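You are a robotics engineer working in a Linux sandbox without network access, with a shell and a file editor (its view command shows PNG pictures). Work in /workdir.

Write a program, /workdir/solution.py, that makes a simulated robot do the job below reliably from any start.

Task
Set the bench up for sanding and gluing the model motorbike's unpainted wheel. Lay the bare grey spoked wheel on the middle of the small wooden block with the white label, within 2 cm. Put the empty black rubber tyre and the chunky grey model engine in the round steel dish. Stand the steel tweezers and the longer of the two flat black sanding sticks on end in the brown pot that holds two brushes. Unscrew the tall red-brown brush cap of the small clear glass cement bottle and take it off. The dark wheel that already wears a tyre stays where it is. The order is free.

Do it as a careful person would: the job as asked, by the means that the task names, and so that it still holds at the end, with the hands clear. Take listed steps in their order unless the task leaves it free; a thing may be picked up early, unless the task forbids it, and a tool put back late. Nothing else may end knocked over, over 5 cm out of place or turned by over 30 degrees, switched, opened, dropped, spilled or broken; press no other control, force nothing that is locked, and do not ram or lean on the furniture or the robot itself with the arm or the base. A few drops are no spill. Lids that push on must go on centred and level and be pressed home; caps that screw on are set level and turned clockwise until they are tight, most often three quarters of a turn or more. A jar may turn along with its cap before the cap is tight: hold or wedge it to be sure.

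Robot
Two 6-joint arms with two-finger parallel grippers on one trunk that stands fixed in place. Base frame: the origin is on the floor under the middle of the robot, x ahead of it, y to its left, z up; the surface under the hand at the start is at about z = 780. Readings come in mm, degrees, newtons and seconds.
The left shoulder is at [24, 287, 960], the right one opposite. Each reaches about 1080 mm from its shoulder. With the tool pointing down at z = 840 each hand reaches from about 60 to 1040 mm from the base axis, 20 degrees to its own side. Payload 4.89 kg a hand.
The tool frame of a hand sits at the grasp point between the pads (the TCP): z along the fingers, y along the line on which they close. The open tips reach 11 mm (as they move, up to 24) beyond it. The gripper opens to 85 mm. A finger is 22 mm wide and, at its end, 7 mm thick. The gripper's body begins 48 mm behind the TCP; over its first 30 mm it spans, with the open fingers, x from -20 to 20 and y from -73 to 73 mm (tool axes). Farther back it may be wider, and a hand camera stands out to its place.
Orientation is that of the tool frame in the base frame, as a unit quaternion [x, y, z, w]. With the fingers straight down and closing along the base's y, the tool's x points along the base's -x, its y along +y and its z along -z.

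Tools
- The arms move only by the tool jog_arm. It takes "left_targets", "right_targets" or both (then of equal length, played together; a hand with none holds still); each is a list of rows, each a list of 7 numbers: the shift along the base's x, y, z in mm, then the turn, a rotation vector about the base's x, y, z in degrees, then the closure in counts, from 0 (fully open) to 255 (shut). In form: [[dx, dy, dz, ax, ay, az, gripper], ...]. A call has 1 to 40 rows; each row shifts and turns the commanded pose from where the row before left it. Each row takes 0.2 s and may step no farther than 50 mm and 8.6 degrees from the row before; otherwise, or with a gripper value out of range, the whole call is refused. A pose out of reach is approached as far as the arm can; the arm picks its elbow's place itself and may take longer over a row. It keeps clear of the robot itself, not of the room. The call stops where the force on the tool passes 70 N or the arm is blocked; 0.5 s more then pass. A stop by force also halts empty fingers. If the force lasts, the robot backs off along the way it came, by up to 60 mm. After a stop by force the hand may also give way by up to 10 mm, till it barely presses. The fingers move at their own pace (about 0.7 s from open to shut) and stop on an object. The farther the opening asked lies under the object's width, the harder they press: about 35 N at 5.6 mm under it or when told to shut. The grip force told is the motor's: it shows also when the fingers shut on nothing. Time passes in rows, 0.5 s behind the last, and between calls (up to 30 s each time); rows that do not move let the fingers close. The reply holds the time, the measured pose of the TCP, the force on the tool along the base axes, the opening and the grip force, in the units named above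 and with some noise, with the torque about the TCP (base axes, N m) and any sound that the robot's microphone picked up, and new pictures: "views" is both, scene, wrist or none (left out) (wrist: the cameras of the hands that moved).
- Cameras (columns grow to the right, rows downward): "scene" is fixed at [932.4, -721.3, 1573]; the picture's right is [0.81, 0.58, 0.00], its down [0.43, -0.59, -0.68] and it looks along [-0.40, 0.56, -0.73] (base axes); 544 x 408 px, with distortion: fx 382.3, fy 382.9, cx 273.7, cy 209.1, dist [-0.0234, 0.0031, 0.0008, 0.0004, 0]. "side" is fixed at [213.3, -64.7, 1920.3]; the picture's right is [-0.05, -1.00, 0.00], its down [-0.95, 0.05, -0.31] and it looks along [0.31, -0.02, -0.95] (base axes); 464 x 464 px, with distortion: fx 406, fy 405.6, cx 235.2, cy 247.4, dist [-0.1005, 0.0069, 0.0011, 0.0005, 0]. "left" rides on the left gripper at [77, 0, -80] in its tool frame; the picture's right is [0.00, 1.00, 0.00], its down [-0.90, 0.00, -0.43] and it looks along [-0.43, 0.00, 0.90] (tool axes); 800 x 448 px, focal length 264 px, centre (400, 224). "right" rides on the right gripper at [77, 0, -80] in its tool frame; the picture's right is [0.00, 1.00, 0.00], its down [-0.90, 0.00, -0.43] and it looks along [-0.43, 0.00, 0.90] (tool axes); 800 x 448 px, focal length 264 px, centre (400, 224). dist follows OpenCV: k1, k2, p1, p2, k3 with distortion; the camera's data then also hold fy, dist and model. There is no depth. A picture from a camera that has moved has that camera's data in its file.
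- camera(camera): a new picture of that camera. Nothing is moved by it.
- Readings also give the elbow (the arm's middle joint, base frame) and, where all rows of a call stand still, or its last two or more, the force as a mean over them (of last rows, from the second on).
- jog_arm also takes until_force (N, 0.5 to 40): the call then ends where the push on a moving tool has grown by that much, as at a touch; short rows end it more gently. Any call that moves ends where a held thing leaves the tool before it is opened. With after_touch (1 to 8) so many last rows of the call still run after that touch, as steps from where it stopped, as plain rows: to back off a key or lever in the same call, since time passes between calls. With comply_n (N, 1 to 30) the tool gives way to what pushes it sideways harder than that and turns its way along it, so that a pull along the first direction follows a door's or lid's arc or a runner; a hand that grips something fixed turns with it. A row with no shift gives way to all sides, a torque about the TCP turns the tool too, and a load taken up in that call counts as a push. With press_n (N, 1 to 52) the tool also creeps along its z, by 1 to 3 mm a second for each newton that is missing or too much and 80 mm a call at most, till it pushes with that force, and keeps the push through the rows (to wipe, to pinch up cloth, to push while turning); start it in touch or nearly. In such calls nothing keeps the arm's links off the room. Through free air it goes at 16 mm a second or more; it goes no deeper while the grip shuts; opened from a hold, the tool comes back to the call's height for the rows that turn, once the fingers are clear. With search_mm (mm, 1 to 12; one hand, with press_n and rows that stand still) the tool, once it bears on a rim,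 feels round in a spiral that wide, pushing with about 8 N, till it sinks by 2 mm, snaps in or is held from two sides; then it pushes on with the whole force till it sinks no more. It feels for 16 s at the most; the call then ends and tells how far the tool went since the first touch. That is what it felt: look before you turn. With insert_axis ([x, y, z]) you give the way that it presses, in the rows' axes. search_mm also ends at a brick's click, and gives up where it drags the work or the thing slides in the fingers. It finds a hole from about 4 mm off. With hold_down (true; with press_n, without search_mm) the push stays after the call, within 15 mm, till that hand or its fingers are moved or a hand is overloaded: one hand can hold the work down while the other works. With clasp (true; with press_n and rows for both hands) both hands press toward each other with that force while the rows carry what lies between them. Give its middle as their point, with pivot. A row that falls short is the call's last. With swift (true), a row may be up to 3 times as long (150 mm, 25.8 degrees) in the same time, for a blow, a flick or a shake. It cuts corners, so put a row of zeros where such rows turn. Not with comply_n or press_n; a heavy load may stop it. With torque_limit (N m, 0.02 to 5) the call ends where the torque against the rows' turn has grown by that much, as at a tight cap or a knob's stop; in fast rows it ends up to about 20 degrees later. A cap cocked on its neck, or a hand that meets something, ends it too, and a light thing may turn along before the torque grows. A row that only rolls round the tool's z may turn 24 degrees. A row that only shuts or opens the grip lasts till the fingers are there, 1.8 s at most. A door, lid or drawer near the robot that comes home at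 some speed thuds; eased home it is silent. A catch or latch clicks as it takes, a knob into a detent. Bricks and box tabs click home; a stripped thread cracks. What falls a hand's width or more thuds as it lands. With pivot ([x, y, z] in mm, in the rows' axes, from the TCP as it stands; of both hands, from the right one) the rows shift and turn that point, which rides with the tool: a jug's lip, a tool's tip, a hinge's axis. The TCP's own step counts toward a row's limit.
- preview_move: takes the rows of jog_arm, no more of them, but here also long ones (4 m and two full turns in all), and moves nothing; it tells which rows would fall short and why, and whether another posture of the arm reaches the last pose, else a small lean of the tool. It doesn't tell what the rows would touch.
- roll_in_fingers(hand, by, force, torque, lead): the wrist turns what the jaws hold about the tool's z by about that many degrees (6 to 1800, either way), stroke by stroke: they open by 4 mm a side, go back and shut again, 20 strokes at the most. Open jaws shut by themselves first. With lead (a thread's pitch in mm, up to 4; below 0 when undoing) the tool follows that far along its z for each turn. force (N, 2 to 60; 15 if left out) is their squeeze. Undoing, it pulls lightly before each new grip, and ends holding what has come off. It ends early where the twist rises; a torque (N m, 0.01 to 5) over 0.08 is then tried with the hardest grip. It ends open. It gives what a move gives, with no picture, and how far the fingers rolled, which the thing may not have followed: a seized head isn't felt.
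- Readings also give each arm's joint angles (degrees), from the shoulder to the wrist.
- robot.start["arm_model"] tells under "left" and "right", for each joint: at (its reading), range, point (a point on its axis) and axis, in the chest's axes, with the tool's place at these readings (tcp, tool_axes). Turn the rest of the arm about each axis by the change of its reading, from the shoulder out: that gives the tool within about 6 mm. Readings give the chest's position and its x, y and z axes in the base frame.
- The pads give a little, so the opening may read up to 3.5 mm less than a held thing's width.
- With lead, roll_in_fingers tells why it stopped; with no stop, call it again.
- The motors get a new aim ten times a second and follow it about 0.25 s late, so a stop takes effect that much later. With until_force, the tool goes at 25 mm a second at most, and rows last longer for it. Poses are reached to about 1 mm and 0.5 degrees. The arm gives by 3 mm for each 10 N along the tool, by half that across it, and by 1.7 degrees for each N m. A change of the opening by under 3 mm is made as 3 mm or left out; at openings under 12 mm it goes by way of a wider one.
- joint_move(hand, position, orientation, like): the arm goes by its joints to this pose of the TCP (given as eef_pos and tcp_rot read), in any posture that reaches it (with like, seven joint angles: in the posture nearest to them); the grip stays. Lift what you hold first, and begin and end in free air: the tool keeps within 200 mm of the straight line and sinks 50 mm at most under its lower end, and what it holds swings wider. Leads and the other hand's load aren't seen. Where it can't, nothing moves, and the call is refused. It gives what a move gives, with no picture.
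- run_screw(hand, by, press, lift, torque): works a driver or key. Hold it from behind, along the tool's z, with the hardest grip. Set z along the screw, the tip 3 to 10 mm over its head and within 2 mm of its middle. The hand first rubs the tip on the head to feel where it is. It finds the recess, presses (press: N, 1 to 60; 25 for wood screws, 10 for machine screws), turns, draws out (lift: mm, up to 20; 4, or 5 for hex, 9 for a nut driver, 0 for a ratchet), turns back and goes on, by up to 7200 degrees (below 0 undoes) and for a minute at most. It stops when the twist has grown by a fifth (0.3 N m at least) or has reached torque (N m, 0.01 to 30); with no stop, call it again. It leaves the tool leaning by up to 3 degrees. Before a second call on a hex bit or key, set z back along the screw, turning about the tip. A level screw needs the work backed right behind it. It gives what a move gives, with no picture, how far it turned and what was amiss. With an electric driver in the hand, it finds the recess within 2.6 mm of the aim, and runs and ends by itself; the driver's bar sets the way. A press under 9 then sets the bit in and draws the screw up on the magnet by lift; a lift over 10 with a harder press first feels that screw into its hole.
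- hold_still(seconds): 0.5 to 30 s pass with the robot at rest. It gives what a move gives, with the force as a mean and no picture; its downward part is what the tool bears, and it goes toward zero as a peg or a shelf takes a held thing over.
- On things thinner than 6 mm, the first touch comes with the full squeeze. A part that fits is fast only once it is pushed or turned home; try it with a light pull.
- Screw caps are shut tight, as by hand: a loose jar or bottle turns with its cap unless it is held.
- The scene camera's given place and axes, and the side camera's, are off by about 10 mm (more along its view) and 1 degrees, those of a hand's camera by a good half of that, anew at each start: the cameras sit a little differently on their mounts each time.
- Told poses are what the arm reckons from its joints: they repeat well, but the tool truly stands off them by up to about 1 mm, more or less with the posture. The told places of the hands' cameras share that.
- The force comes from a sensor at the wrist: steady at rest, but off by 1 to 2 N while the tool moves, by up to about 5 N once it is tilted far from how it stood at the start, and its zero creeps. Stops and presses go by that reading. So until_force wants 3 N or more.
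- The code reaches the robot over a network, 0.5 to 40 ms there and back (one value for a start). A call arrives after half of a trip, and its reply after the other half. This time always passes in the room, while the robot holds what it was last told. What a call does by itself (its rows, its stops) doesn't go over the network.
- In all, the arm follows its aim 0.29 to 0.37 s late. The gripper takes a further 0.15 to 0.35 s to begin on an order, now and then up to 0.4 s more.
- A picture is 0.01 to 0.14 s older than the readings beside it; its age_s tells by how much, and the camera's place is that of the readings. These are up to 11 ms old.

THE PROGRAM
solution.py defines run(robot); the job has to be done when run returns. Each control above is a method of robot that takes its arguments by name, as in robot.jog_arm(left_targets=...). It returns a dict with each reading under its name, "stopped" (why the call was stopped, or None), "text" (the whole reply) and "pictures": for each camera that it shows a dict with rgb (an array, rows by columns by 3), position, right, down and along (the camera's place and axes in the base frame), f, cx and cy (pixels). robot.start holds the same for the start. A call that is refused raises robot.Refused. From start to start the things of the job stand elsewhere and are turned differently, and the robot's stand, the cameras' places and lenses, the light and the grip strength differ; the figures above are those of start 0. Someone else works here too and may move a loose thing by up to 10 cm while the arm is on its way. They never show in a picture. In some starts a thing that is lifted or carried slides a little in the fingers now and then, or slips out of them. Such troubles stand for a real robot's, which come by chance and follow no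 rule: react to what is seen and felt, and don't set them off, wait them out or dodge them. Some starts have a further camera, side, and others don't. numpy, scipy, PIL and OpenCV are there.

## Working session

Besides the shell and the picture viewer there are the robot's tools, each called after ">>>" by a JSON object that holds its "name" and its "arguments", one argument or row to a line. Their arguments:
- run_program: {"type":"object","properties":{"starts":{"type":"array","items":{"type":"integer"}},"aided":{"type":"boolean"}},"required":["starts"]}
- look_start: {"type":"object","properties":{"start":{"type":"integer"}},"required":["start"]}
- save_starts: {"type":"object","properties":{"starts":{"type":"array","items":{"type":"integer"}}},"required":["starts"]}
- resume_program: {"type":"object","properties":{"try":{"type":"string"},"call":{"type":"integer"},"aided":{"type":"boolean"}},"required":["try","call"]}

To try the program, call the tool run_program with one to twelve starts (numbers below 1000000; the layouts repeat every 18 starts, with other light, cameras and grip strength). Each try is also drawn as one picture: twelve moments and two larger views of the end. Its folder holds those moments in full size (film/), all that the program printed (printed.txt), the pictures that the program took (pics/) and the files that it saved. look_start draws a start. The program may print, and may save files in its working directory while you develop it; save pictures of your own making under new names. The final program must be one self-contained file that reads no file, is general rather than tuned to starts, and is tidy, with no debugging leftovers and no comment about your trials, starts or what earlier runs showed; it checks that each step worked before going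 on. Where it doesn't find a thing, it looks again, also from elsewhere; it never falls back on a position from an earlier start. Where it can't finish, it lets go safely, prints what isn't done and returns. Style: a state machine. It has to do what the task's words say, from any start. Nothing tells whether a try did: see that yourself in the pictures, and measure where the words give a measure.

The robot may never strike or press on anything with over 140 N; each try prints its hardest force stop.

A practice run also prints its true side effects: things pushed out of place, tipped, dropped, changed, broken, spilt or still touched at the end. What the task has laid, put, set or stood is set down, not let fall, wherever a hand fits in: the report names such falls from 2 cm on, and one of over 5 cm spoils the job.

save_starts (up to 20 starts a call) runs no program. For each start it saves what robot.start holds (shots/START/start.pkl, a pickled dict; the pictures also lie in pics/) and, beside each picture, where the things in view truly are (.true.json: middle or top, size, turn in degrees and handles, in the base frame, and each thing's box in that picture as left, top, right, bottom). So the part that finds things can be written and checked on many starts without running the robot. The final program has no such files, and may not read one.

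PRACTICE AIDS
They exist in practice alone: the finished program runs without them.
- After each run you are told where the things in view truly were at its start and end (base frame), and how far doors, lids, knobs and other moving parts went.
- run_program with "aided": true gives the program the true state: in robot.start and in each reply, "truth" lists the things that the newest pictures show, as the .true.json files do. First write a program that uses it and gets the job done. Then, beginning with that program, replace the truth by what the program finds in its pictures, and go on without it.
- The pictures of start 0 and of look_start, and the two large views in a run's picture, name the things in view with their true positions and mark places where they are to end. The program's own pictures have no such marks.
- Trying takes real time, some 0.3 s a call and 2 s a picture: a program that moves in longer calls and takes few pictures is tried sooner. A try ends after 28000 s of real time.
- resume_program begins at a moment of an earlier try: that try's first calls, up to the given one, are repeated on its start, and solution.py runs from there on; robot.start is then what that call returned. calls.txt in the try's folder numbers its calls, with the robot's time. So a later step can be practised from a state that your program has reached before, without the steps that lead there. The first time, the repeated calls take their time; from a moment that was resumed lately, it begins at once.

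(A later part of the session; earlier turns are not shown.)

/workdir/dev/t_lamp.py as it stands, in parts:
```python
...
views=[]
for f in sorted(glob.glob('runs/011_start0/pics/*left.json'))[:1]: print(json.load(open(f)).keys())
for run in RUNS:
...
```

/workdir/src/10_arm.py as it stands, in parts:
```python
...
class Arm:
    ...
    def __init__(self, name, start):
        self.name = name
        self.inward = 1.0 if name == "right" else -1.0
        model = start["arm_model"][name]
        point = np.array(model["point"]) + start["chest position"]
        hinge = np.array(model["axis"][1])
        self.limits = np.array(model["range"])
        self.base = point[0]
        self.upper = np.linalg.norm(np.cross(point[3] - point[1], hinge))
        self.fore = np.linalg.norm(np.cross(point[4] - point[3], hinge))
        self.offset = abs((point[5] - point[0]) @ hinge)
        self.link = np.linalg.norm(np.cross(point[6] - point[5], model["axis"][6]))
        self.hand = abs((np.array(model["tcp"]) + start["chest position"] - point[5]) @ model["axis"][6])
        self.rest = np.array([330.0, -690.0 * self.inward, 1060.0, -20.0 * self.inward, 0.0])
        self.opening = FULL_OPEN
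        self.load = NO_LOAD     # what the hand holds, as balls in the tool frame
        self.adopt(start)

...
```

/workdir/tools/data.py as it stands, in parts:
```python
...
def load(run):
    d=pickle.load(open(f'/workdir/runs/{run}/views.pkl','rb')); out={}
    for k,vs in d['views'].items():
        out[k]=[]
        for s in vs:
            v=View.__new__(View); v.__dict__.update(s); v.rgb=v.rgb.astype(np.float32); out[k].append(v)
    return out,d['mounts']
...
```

View /workdir/runs/037_start137/film.png

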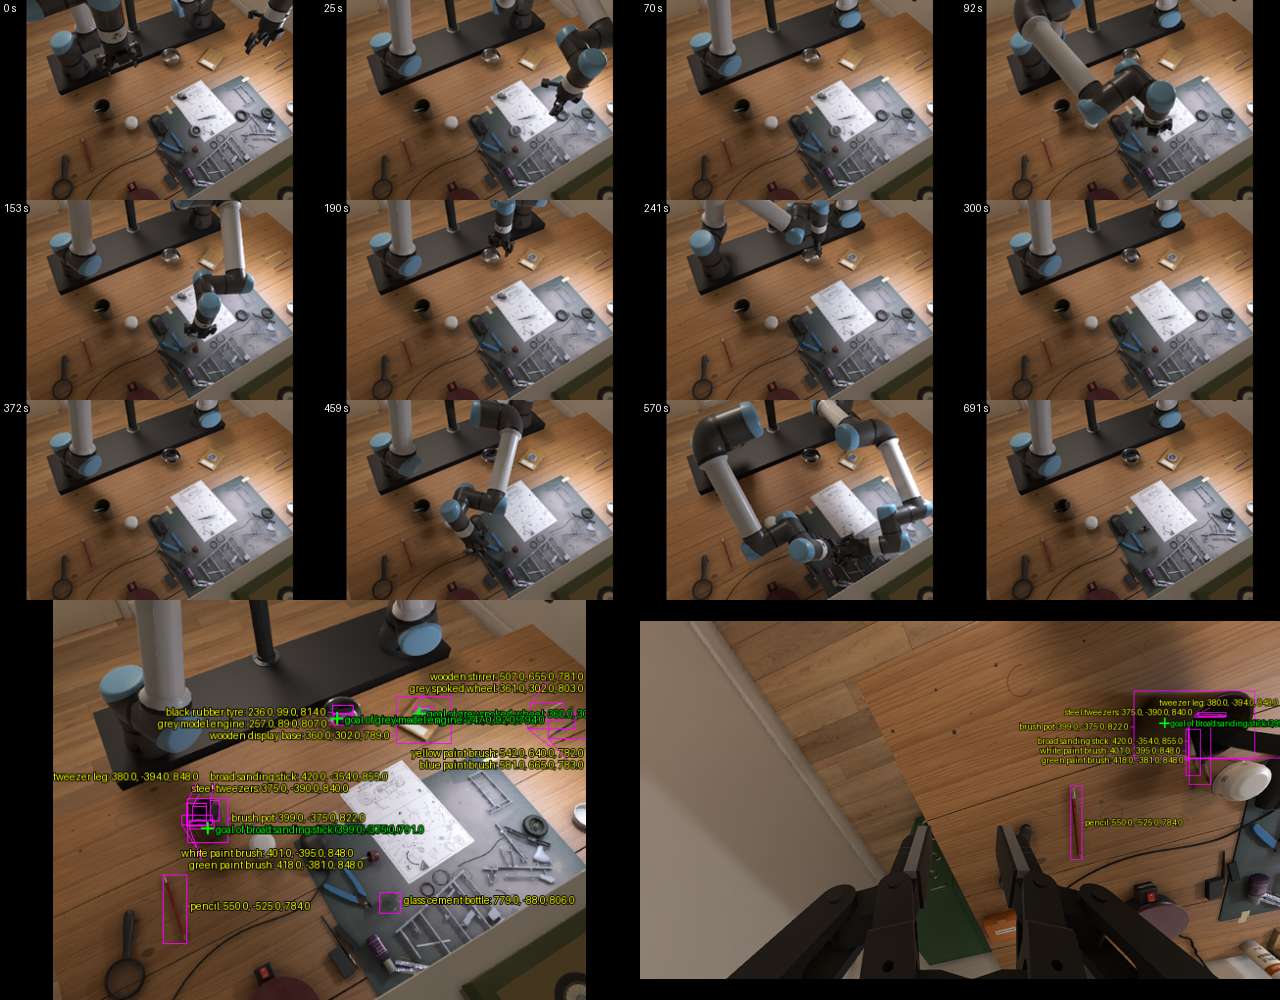

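View /workdir/runs/037_start138/film.png

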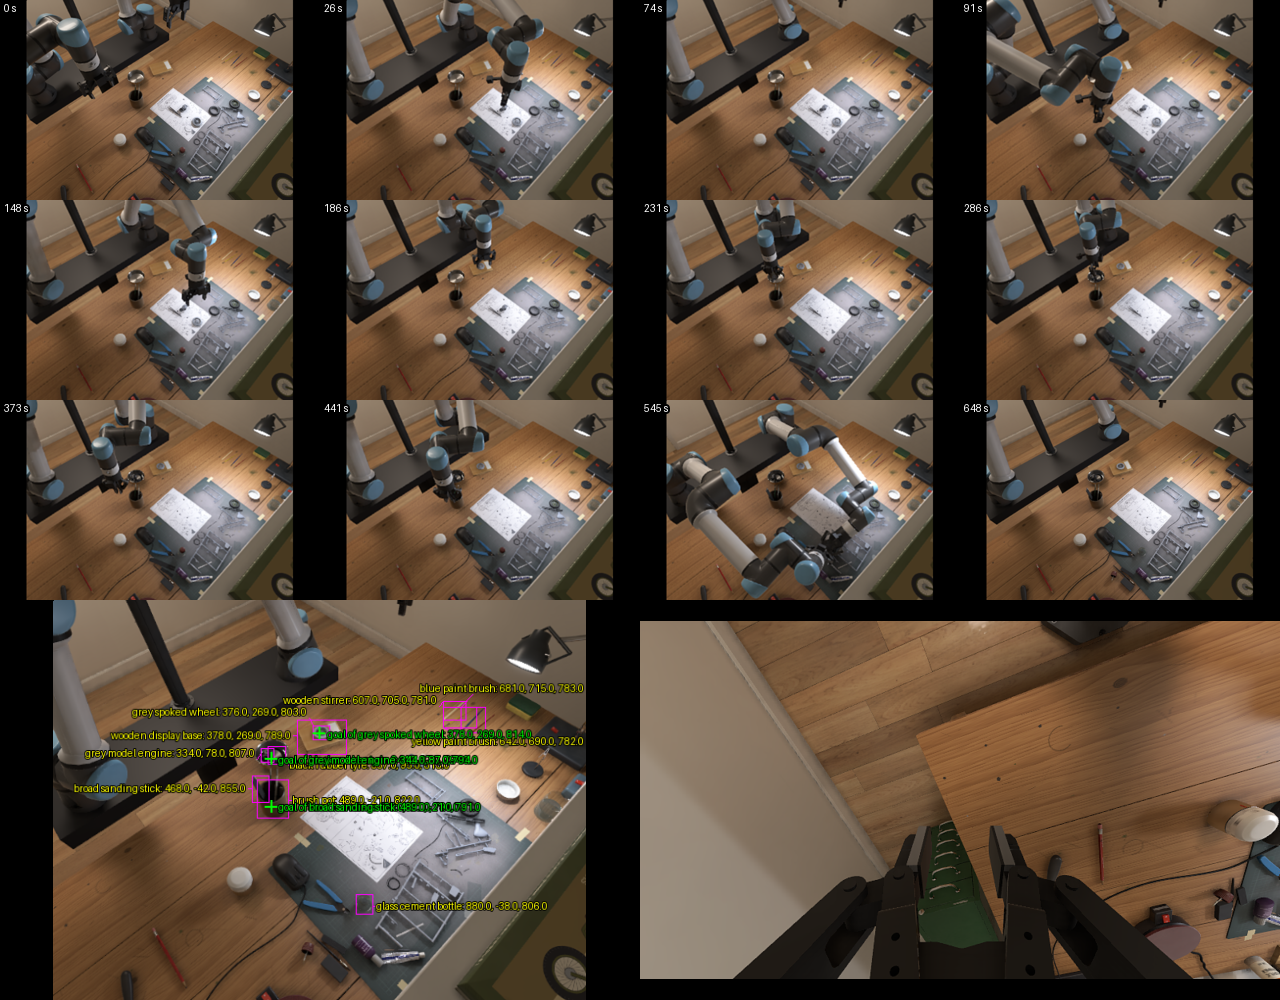

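View /workdir/runs/037_start139/film.png

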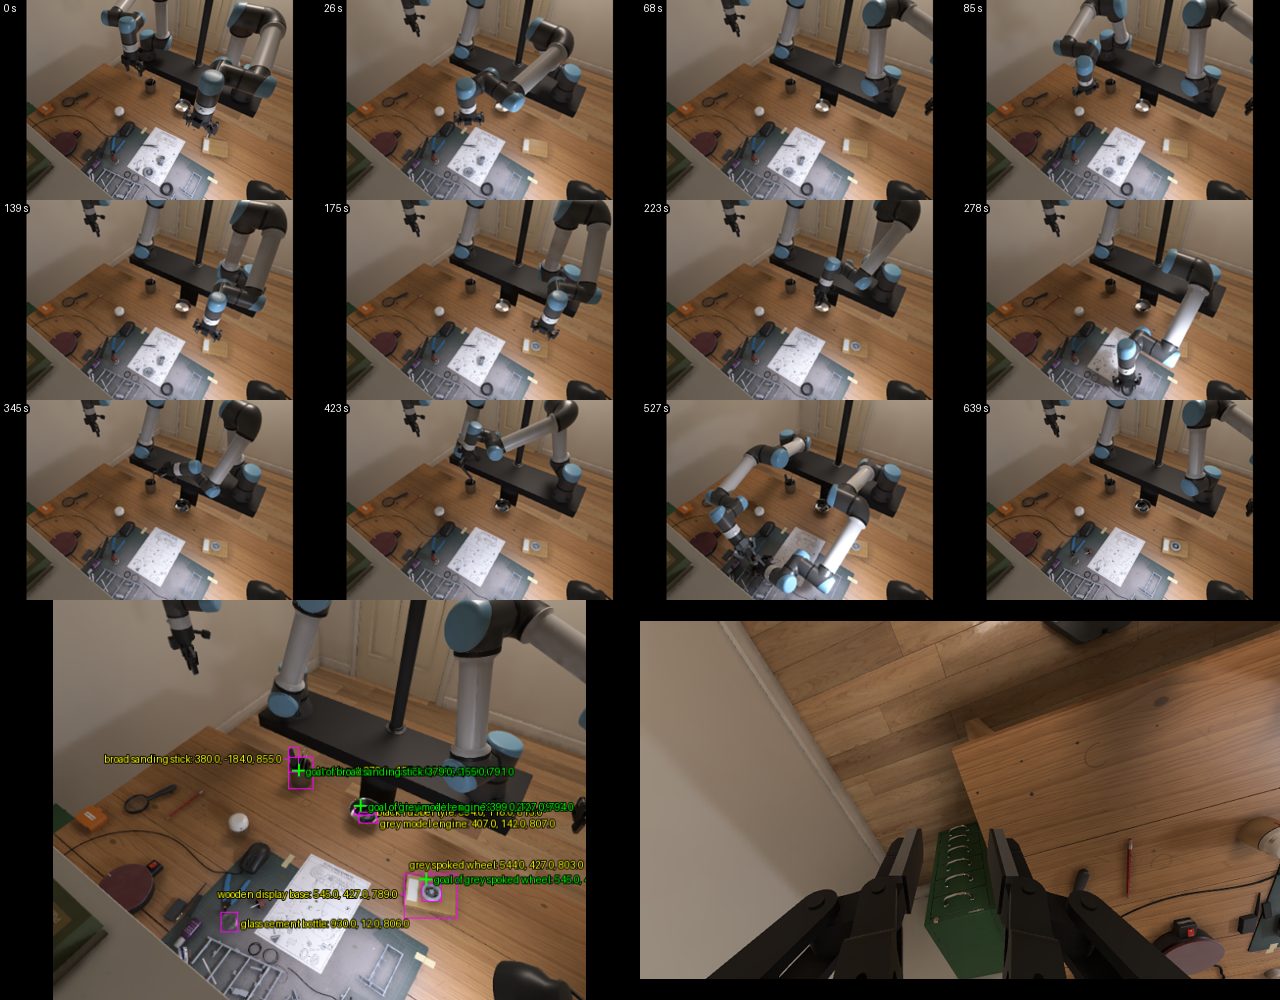

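```bash
cd /workdir; ls runs/037_start137 runs/037_start137/film; ls runs/037_start137/pics | tail -24 | grep png
```

```text
runs/037_start137:
calls.txt
film
film.png
pics
printed.txt
solution.py

runs/037_start137/film:
00_0s.png
01_25s.png
02_70s.png
03_92s.png
04_153s.png
05_190s.png
06_241s.png
07_300s.png
08_372s.png
09_459s.png
10_570s.png
11_691s.png
519_left.png
522_left.png
525_left.png
528_left.png
531_left.png
534_left.png
537_left.png
540_left.png
545_right.png
549_right.png
552_right.png
555_right.png
```

```bash
cd /workdir && cat runs/037_start137/pics/555_right.json | head -c 700; cat > tools/ends.py <<'EOF'
"""ends.py RUN bx by  kx ky  dx dy  px py [RUN ...]: last close pictures of bottle, block, dish, pot."""
import sys,glob,json,numpy as np,cv2
from PIL import Image
rows=[]; a=sys.argv[1:]
while a:
    run,nums,a=a[0],list(map(float,a[1:9])),a[9:]
    files=sorted(glob.glob(f'/workdir/runs/{run}/pics/*.json'),key=lambda f:-int(f.split('/')[-1].split('_')[0])); row=[]
    for k,z in enumerate((810,800,810,860)):
        P=np.array([nums[2*k],nums[2*k+1],z]); best=None; n=0
        for f in files:
            if 'true' in f or not f.endswith(('left.json','right.json')): continue
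            c=json.load(open(f)); d=P-np.array(c['position']); w=d@np.array(c['along'])
            if w<50 or np.linalg.norm(d)>300: continue
            u=np.array([c['cx']+c['f']*(d@np.array(c['right']))/w,c['cy']+c['f']*(d@np.array(c['down']))/w])
            if abs(u[0]-400)<150 and 30<u[1]<235: best=(f,u); break
        if best is None: row.append(np.zeros((300,400,3),np.uint8)); continue
        im=np.array(Image.open(best[0].replace('.json','.png')).convert('RGB')); im=cv2.copyMakeBorder(im,150,150,150,150,0); x,y=best[1].astype(int)+150
        s=(1.5 if k==0 else 1.0); h,w=int(75*s),int(100*s)
        im=cv2.resize(im[y-h:y+h,x-w:x+w],(400,300),interpolation=cv2.INTER_CUBIC); im=np.clip((im/255.)**0.7*255,0,255).astype(np.uint8)
        cv2.putText(im,run[4:]+' '+best[0].split('/')[-1][:-5],(4,16),0,0.5,(255,255,0)); row.append(im)
    rows.append(np.hstack(row))
Image.fromarray(np.vstack(rows)).save('/workdir/view/ends.png')
EOF
python3 tools/ends.py 037_start137 779 -88 360 302 247 92 399 -375 037_start138 880 -38 378 269 344 87 489 -21 037_start139 930 12 545 427 399 127 379 -155
```

```text
{"position": [365.1, -451.3, 1040.7], "right": [-0.1295, 0.9916, 0.0024], "down": [0.8949, 0.1159, 0.431], "along": [0.4271, 0.0579, -0.9023], "f": 264.4, "cx": 400.0, "cy": 224.0, "age_s": 0.039}
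```

View /workdir/view/ends.png

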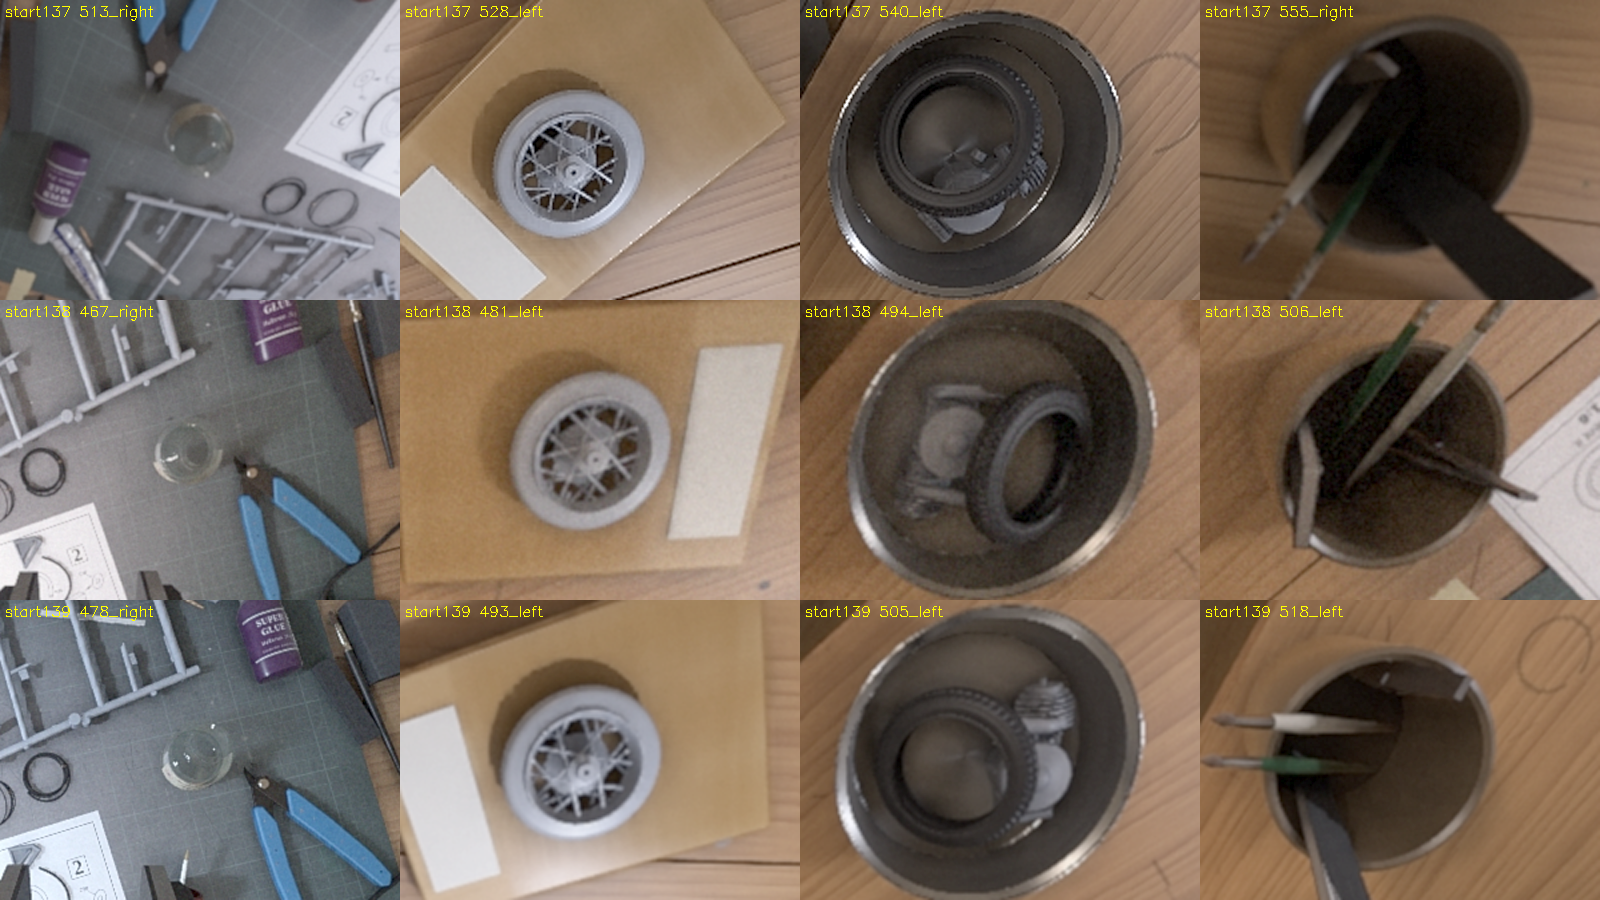

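>>> {"name": "run_program", "arguments": {
  "starts": [140,141,142,143]
}}

```text
start 140: the program ran to its end; ended at 664 s after 498 calls; force stops 0; side effects: none; picture: runs/038_start140/film.png
truly, at the start (base frame, mm): grey spoked wheel middle [643.0, 167.0, 791.0], turned -95.0 degrees; wooden display base middle [359.0, 442.0, 789.0], turned -24.0 degrees; black rubber tyre middle [737.0, 222.0, 790.0]; dish top [404.0, -165.0, 794.0], turned 68.0 degrees; grey model engine middle [642.0, -24.0, 796.0], turned -165.0 degrees; steel tweezers middle [635.0, 70.0, 788.0], turned -87.0 degrees; brush pot middle [236.0, -285.0, 822.0], turned -33.0 degrees; broad sanding stick middle [752.0, -200.0, 785.0], turned -154.0 degrees; glass cement bottle middle [779.0, -88.0, 806.0], turned -94.0 degrees; timer dial middle [525.0, -285.0, 828.0], turned to 0.0 degrees (shut 0.0, open 355.0); lamp head middle [690.0, 518.0, 1173.0], turned to 0.0 degrees (shut -25.0, open 45.0); kitchen timer middle [525.0, -285.0, 797.0], turned -90.0 degrees; right mouse button middle [606.0, -185.0, 810.0], turned to -0.0 degrees (shut 0.0, open 2.0); left mouse button middle [603.0, -150.0, 810.0], turned to -0.0 degrees (shut 0.0, open 2.0); scroll wheel middle [612.0, -167.0, 802.0], turned to 0.0 degrees (shut 0.0, open 360.0); black computer mouse middle [580.0, -169.0, 801.0], turned -87.0 degrees
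truly, at the end (base frame, mm): grey spoked wheel middle [359.0, 441.0, 803.0], turned -110.0 degrees; wooden display base middle [359.0, 442.0, 789.0], turned -24.0 degrees; black rubber tyre middle [401.0, -154.0, 814.0]; dish top [404.0, -165.0, 794.0], turned 68.0 degrees; grey model engine middle [410.0, -175.0, 807.0], turned -143.0 degrees; steel tweezers middle [222.0, -310.0, 840.0], turned 87.0 degrees; brush pot middle [236.0, -285.0, 822.0], turned -33.0 degrees; broad sanding stick middle [254.0, -261.0, 855.0], turned 53.0 degrees; glass cement bottle middle [780.0, -88.0, 806.0], turned -93.0 degrees; wooden stirrer middle [507.0, 655.0, 781.0], turned -88.0 degrees; yellow paint brush middle [542.0, 640.0, 782.0], turned -96.0 degrees; blue paint brush middle [581.0, 665.0, 783.0], turned -85.0 degrees; pencil middle [550.0, -525.0, 784.0], turned -2.0 degrees; red paint brush middle [616.0, 655.0, 782.0], turned -92.0 degrees; magnifying glass middle [600.0, -650.0, 789.0], turned -20.0 degrees; lamp head middle [690.0, 518.0, 1173.0], turned to 0.0 degrees (shut -25.0, open 45.0)
truly, parts that move: timer dial turns from 0 (shut) to 355 (open) degrees: 0 at the start, 0 to 0 on the way, 0 at the end; lamp head turns from -25 (shut) to 45 (open) degrees: 0 at the start, 0 to 0 on the way, 0 at the end; right mouse button turns from 0 (shut) to 2 (open) degrees: -0 at the start, -0 to -0 on the way, -0 at the end; left mouse button turns from 0 (shut) to 2 (open) degrees: -0 at the start, -0 to -0 on the way, -0 at the end; scroll wheel turns from 0 (shut) to 360 (open) degrees: 0 at the start, 0 to 0 on the way, 0 at the end; tweezer leg turns from 0 (shut) to 6 (open) degrees: -0 at the start, -0 to 0.7 on the way, -0 at the end; nipper handle turns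 from 0 (shut) to 18 (open) degrees: -0 at the start, -0 to -0 on the way, -0 at the end; turntable switch turns from 0 (shut) to 24 (open) degrees: -0 at the start, -0 to -0 on the way, -0 at the end
take: a finger came down on something beside the tyre
The job is done.

start 141: the program ran to its end; ended at 636 s after 467 calls; force stops 0; side effects: none; picture: runs/038_start141/film.png
truly, at the start (base frame, mm): grey spoked wheel middle [739.0, 165.0, 791.0], turned -165.0 degrees; wooden display base middle [354.0, 434.0, 789.0], turned 15.0 degrees; black rubber tyre middle [836.0, 222.0, 790.0]; dish top [423.0, 44.0, 794.0], turned 54.0 degrees; grey model engine middle [582.0, 132.0, 793.0], turned -106.0 degrees; steel tweezers middle [667.0, 26.0, 788.0], turned -137.0 degrees; brush pot middle [398.0, -215.0, 822.0], turned 70.0 degrees; broad sanding stick middle [852.0, -200.0, 785.0], turned -154.0 degrees; glass cement bottle middle [879.0, -88.0, 806.0], turned -94.0 degrees; lamp head middle [790.0, 518.0, 1173.0], turned to 0.0 degrees (shut -25.0, open 45.0); white paint brush middle [414.0, -203.0, 848.0], turned 160.0 degrees; green paint brush middle [393.0, -196.0, 848.0], turned 160.0 degrees; narrow sprue middle [748.0, 307.0, 787.0], turned -90.0 degrees; timer dial middle [625.0, -285.0, 828.0], turned to 0.0 degrees (shut 0.0, open 355.0); left mouse button middle [703.0, -150.0, 810.0], turned to -0.0 degrees (shut 0.0, open 2.0); right mouse button middle [706.0, -185.0, 810.0], turned to -0.0 degrees (shut 0.0, open 2.0)
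truly, at the end (base frame, mm): grey spoked wheel middle [353.0, 434.0, 803.0], turned -104.0 degrees; wooden display base middle [354.0, 434.0, 789.0], turned 15.0 degrees; black rubber tyre middle [419.0, 55.0, 814.0]; dish top [423.0, 44.0, 794.0], turned 54.0 degrees; grey model engine middle [432.0, 38.0, 807.0], turned -128.0 degrees; steel tweezers middle [369.0, -201.0, 840.0], turned -84.0 degrees; brush pot middle [398.0, -215.0, 822.0], turned 70.0 degrees; broad sanding stick middle [426.0, -226.0, 855.0], turned -22.0 degrees; glass cement bottle middle [882.0, -88.0, 806.0], turned -96.0 degrees; wooden stirrer middle [607.0, 655.0, 781.0], turned -88.0 degrees; yellow paint brush middle [642.0, 641.0, 782.0], turned -96.0 degrees; blue paint brush middle [681.0, 665.0, 783.0], turned -85.0 degrees
truly, parts that move: lamp head turns from -25 (shut) to 45 (open) degrees: 0 at the start, 0 to 0 on the way, 0 at the end; timer dial turns from 0 (shut) to 355 (open) degrees: 0 at the start, 0 to 0 on the way, 0 at the end; left mouse button turns from 0 (shut) to 2 (open) degrees: -0 at the start, -0 to -0 on the way, -0 at the end; right mouse button turns from 0 (shut) to 2 (open) degrees: -0 at the start, -0 to -0 on the way, -0 at the end; tweezer leg turns from 0 (shut) to 6 (open) degrees: -0 at the start, -0 to 0.8 on the way, -0 at the end; nipper handle turns from 0 (shut) to 18 (open) degrees: -0 at the start, -0 to -0 on the way, -0 at the end; scroll wheel turns from 0 (shut) to 360 (open) degrees: 0 at the start, 0 to 0 on the way, 0 at the end; turntable switch turns from 0 (shut) to 24 (open) degrees: -0 at the start, -0 to -0 on the way, -0 at the end
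The job is done.

start 142: the program ran to its end; ended at 627 s after 463 calls; force stops 0; side effects: none; picture: runs/038_start142/film.png
truly, at the start (base frame, mm): grey spoked wheel middle [632.0, 57.0, 791.0], turned 113.0 degrees; wooden display base middle [389.0, 463.0, 789.0], turned -171.0 degrees; black rubber tyre middle [736.0, 272.0, 790.0]; dish top [384.0, 179.0, 794.0], turned 88.0 degrees; grey model engine middle [642.0, 135.0, 796.0], turned -177.0 degrees; steel tweezers middle [661.0, 177.0, 788.0], turned 1.0 degrees; brush pot middle [227.0, -139.0, 822.0], turned 136.0 degrees; broad sanding stick middle [752.0, -150.0, 785.0], turned -154.0 degrees; glass cement bottle middle [779.0, -38.0, 806.0], turned -94.0 degrees; lamp head middle [690.0, 568.0, 1173.0], turned to 0.0 degrees (shut -25.0, open 45.0); left mouse button middle [603.0, -100.0, 810.0], turned to -0.0 degrees (shut 0.0, open 2.0); right mouse button middle [606.0, -135.0, 810.0], turned to -0.0 degrees (shut 0.0, open 2.0); timer dial middle [525.0, -235.0, 828.0], turned to 0.0 degrees (shut 0.0, open 355.0); scroll wheel middle [612.0, -117.0, 802.0], turned to 0.0 degrees (shut 0.0, open 360.0); black computer mouse middle [580.0, -119.0, 801.0], turned -87.0 degrees; kitchen timer middle [525.0, -235.0, 797.0], turned -90.0 degrees
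truly, at the end (base frame, mm): grey spoked wheel middle [388.0, 463.0, 803.0], turned 135.0 degrees; wooden display base middle [389.0, 463.0, 789.0], turned -171.0 degrees; black rubber tyre middle [379.0, 168.0, 814.0]; dish top [384.0, 179.0, 794.0], turned 88.0 degrees; grey model engine middle [393.0, 193.0, 807.0], turned 152.0 degrees; steel tweezers middle [246.0, -116.0, 840.0], turned -158.0 degrees; brush pot middle [227.0, -139.0, 822.0], turned 136.0 degrees; broad sanding stick middle [204.0, -160.0, 855.0], turned -141.0 degrees; glass cement bottle middle [780.0, -38.0, 806.0], turned -94.0 degrees; wooden stirrer middle [507.0, 705.0, 781.0], turned -88.0 degrees; yellow paint brush middle [542.0, 691.0, 782.0], turned -96.0 degrees; blue paint brush middle [581.0, 715.0, 783.0], turned -85.0 degrees; lamp head middle [690.0, 568.0, 1173.0], turned to 0.0 degrees (shut -25.0, open 45.0); red paint brush middle [616.0, 705.0, 782.0], turned -92.0 degrees; magnifying glass middle [600.0, -600.0, 789.0], turned -20.0 degrees; pencil middle [550.0, -475.0, 784.0], turned -2.0 degrees
truly, parts that move: lamp head turns from -25 (shut) to 45 (open) degrees: 0 at the start, 0 to 0 on the way, 0 at the end; left mouse button turns from 0 (shut) to 2 (open) degrees: -0 at the start, -0 to -0 on the way, -0 at the end; right mouse button turns from 0 (shut) to 2 (open) degrees: -0 at the start, -0 to -0 on the way, -0 at the end; timer dial turns from 0 (shut) to 355 (open) degrees: 0 at the start, 0 to 0 on the way, 0 at the end; scroll wheel turns from 0 (shut) to 360 (open) degrees: 0 at the start, 0 to 0 on the way, 0 at the end; tweezer leg turns from 0 (shut) to 6 (open) degrees: -0 at the start, -0 to -0 on the way, -0 at the end; nipper handle turns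 from 0 (shut) to 18 (open) degrees: -0 at the start, -0 to -0 on the way, -0 at the end; turntable switch turns from 0 (shut) to 24 (open) degrees: -0 at the start, -0 to -0 on the way, -0 at the end
The job is done.

start 143: the program ran to its end; ended at 668 s after 489 calls; force stops 0; side effects: none; picture: runs/038_start143/film.png
truly, at the start (base frame, mm): grey spoked wheel middle [830.0, 26.0, 791.0], turned -75.0 degrees; wooden display base middle [422.0, 357.0, 789.0], turned 53.0 degrees; black rubber tyre middle [837.0, 172.0, 790.0]; dish top [386.0, -196.0, 794.0], turned -51.0 degrees; grey model engine middle [706.0, 93.0, 796.0], turned -156.0 degrees; steel tweezers middle [706.0, -72.0, 788.0], turned 76.0 degrees; brush pot middle [376.0, -441.0, 822.0], turned 165.0 degrees; broad sanding stick middle [852.0, -250.0, 785.0], turned -154.0 degrees; glass cement bottle middle [879.0, -138.0, 806.0], turned -94.0 degrees; timer dial middle [625.0, -335.0, 828.0], turned to 0.0 degrees (shut 0.0, open 355.0); lamp head middle [790.0, 468.0, 1173.0], turned to 0.0 degrees (shut -25.0, open 45.0); white paint brush middle [363.0, -426.0, 848.0], turned -105.0 degrees; steel parts dish middle [386.0, -196.0, 801.0], turned -51.0 degrees; green paint brush middle [357.0, -447.0, 848.0], turned -105.0 degrees; narrow sprue middle [748.0, 257.0, 787.0], turned -90.0 degrees; kitchen timer middle [625.0, -335.0, 797.0], turned -90.0 degrees
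truly, at the end (base frame, mm): grey spoked wheel middle [423.0, 357.0, 803.0], turned -65.0 degrees; wooden display base middle [422.0, 357.0, 789.0], turned 53.0 degrees; black rubber tyre middle [383.0, -190.0, 813.0]; dish top [386.0, -196.0, 794.0], turned -51.0 degrees; grey model engine middle [394.0, -215.0, 807.0], turned -155.0 degrees; steel tweezers middle [379.0, -412.0, 840.0], turned -103.0 degrees; brush pot middle [376.0, -441.0, 822.0], turned 165.0 degrees; broad sanding stick middle [366.0, -469.0, 855.0], turned -112.0 degrees; glass cement bottle middle [880.0, -138.0, 806.0], turned -93.0 degrees; green paint brush middle [358.0, -446.0, 847.0], turned -100.0 degrees; white paint brush middle [363.0, -427.0, 847.0], turned -110.0 degrees; tweezer leg middle [385.0, -413.0, 848.0], turned to -0.0 degrees (shut 0.0, open 6.0); wooden stirrer middle [607.0, 605.0, 781.0], turned -88.0 degrees; yellow paint brush middle [642.0, 590.0, 782.0], turned -96.0 degrees; pencil middle [650.0, -575.0, 784.0], turned -2.0 degrees
truly, parts that move: timer dial turns from 0 (shut) to 355 (open) degrees: 0 at the start, 0 to 0 on the way, 0 at the end; lamp head turns from -25 (shut) to 45 (open) degrees: 0 at the start, 0 to 0 on the way, 0 at the end; tweezer leg turns from 0 (shut) to 6 (open) degrees: -0 at the start, -0 to 2.5 on the way, -0 at the end; left mouse button turns from 0 (shut) to 2 (open) degrees: -0 at the start, -0 to -0 on the way, -0 at the end; right mouse button turns from 0 (shut) to 2 (open) degrees: -0 at the start, -0 to -0 on the way, -0 at the end; scroll wheel turns from 0 (shut) to 360 (open) degrees: 0 at the start, 0 to 0 on the way, 0 at the end; nipper handle turns from 0 (shut) to 18 (open) degrees: -0 at the start, -0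 to -0 on the way, -0 at the end; turntable switch turns from 0 (shut) to 24 (open) degrees: -0 at the start, -0 to -0 on the way, -0 at the end
The job is done.
```

```bash
cd /workdir && python3 tools/ends.py 038_start140 780 -88 359 442 404 -165 236 -285 038_start141 882 -88 354 434 423 44 398 -215 038_start142 780 -38 389 463 384 179 227 -139 038_start143 880 -138 422 357 386 -196 376 -441
```

```text
(no output)
```

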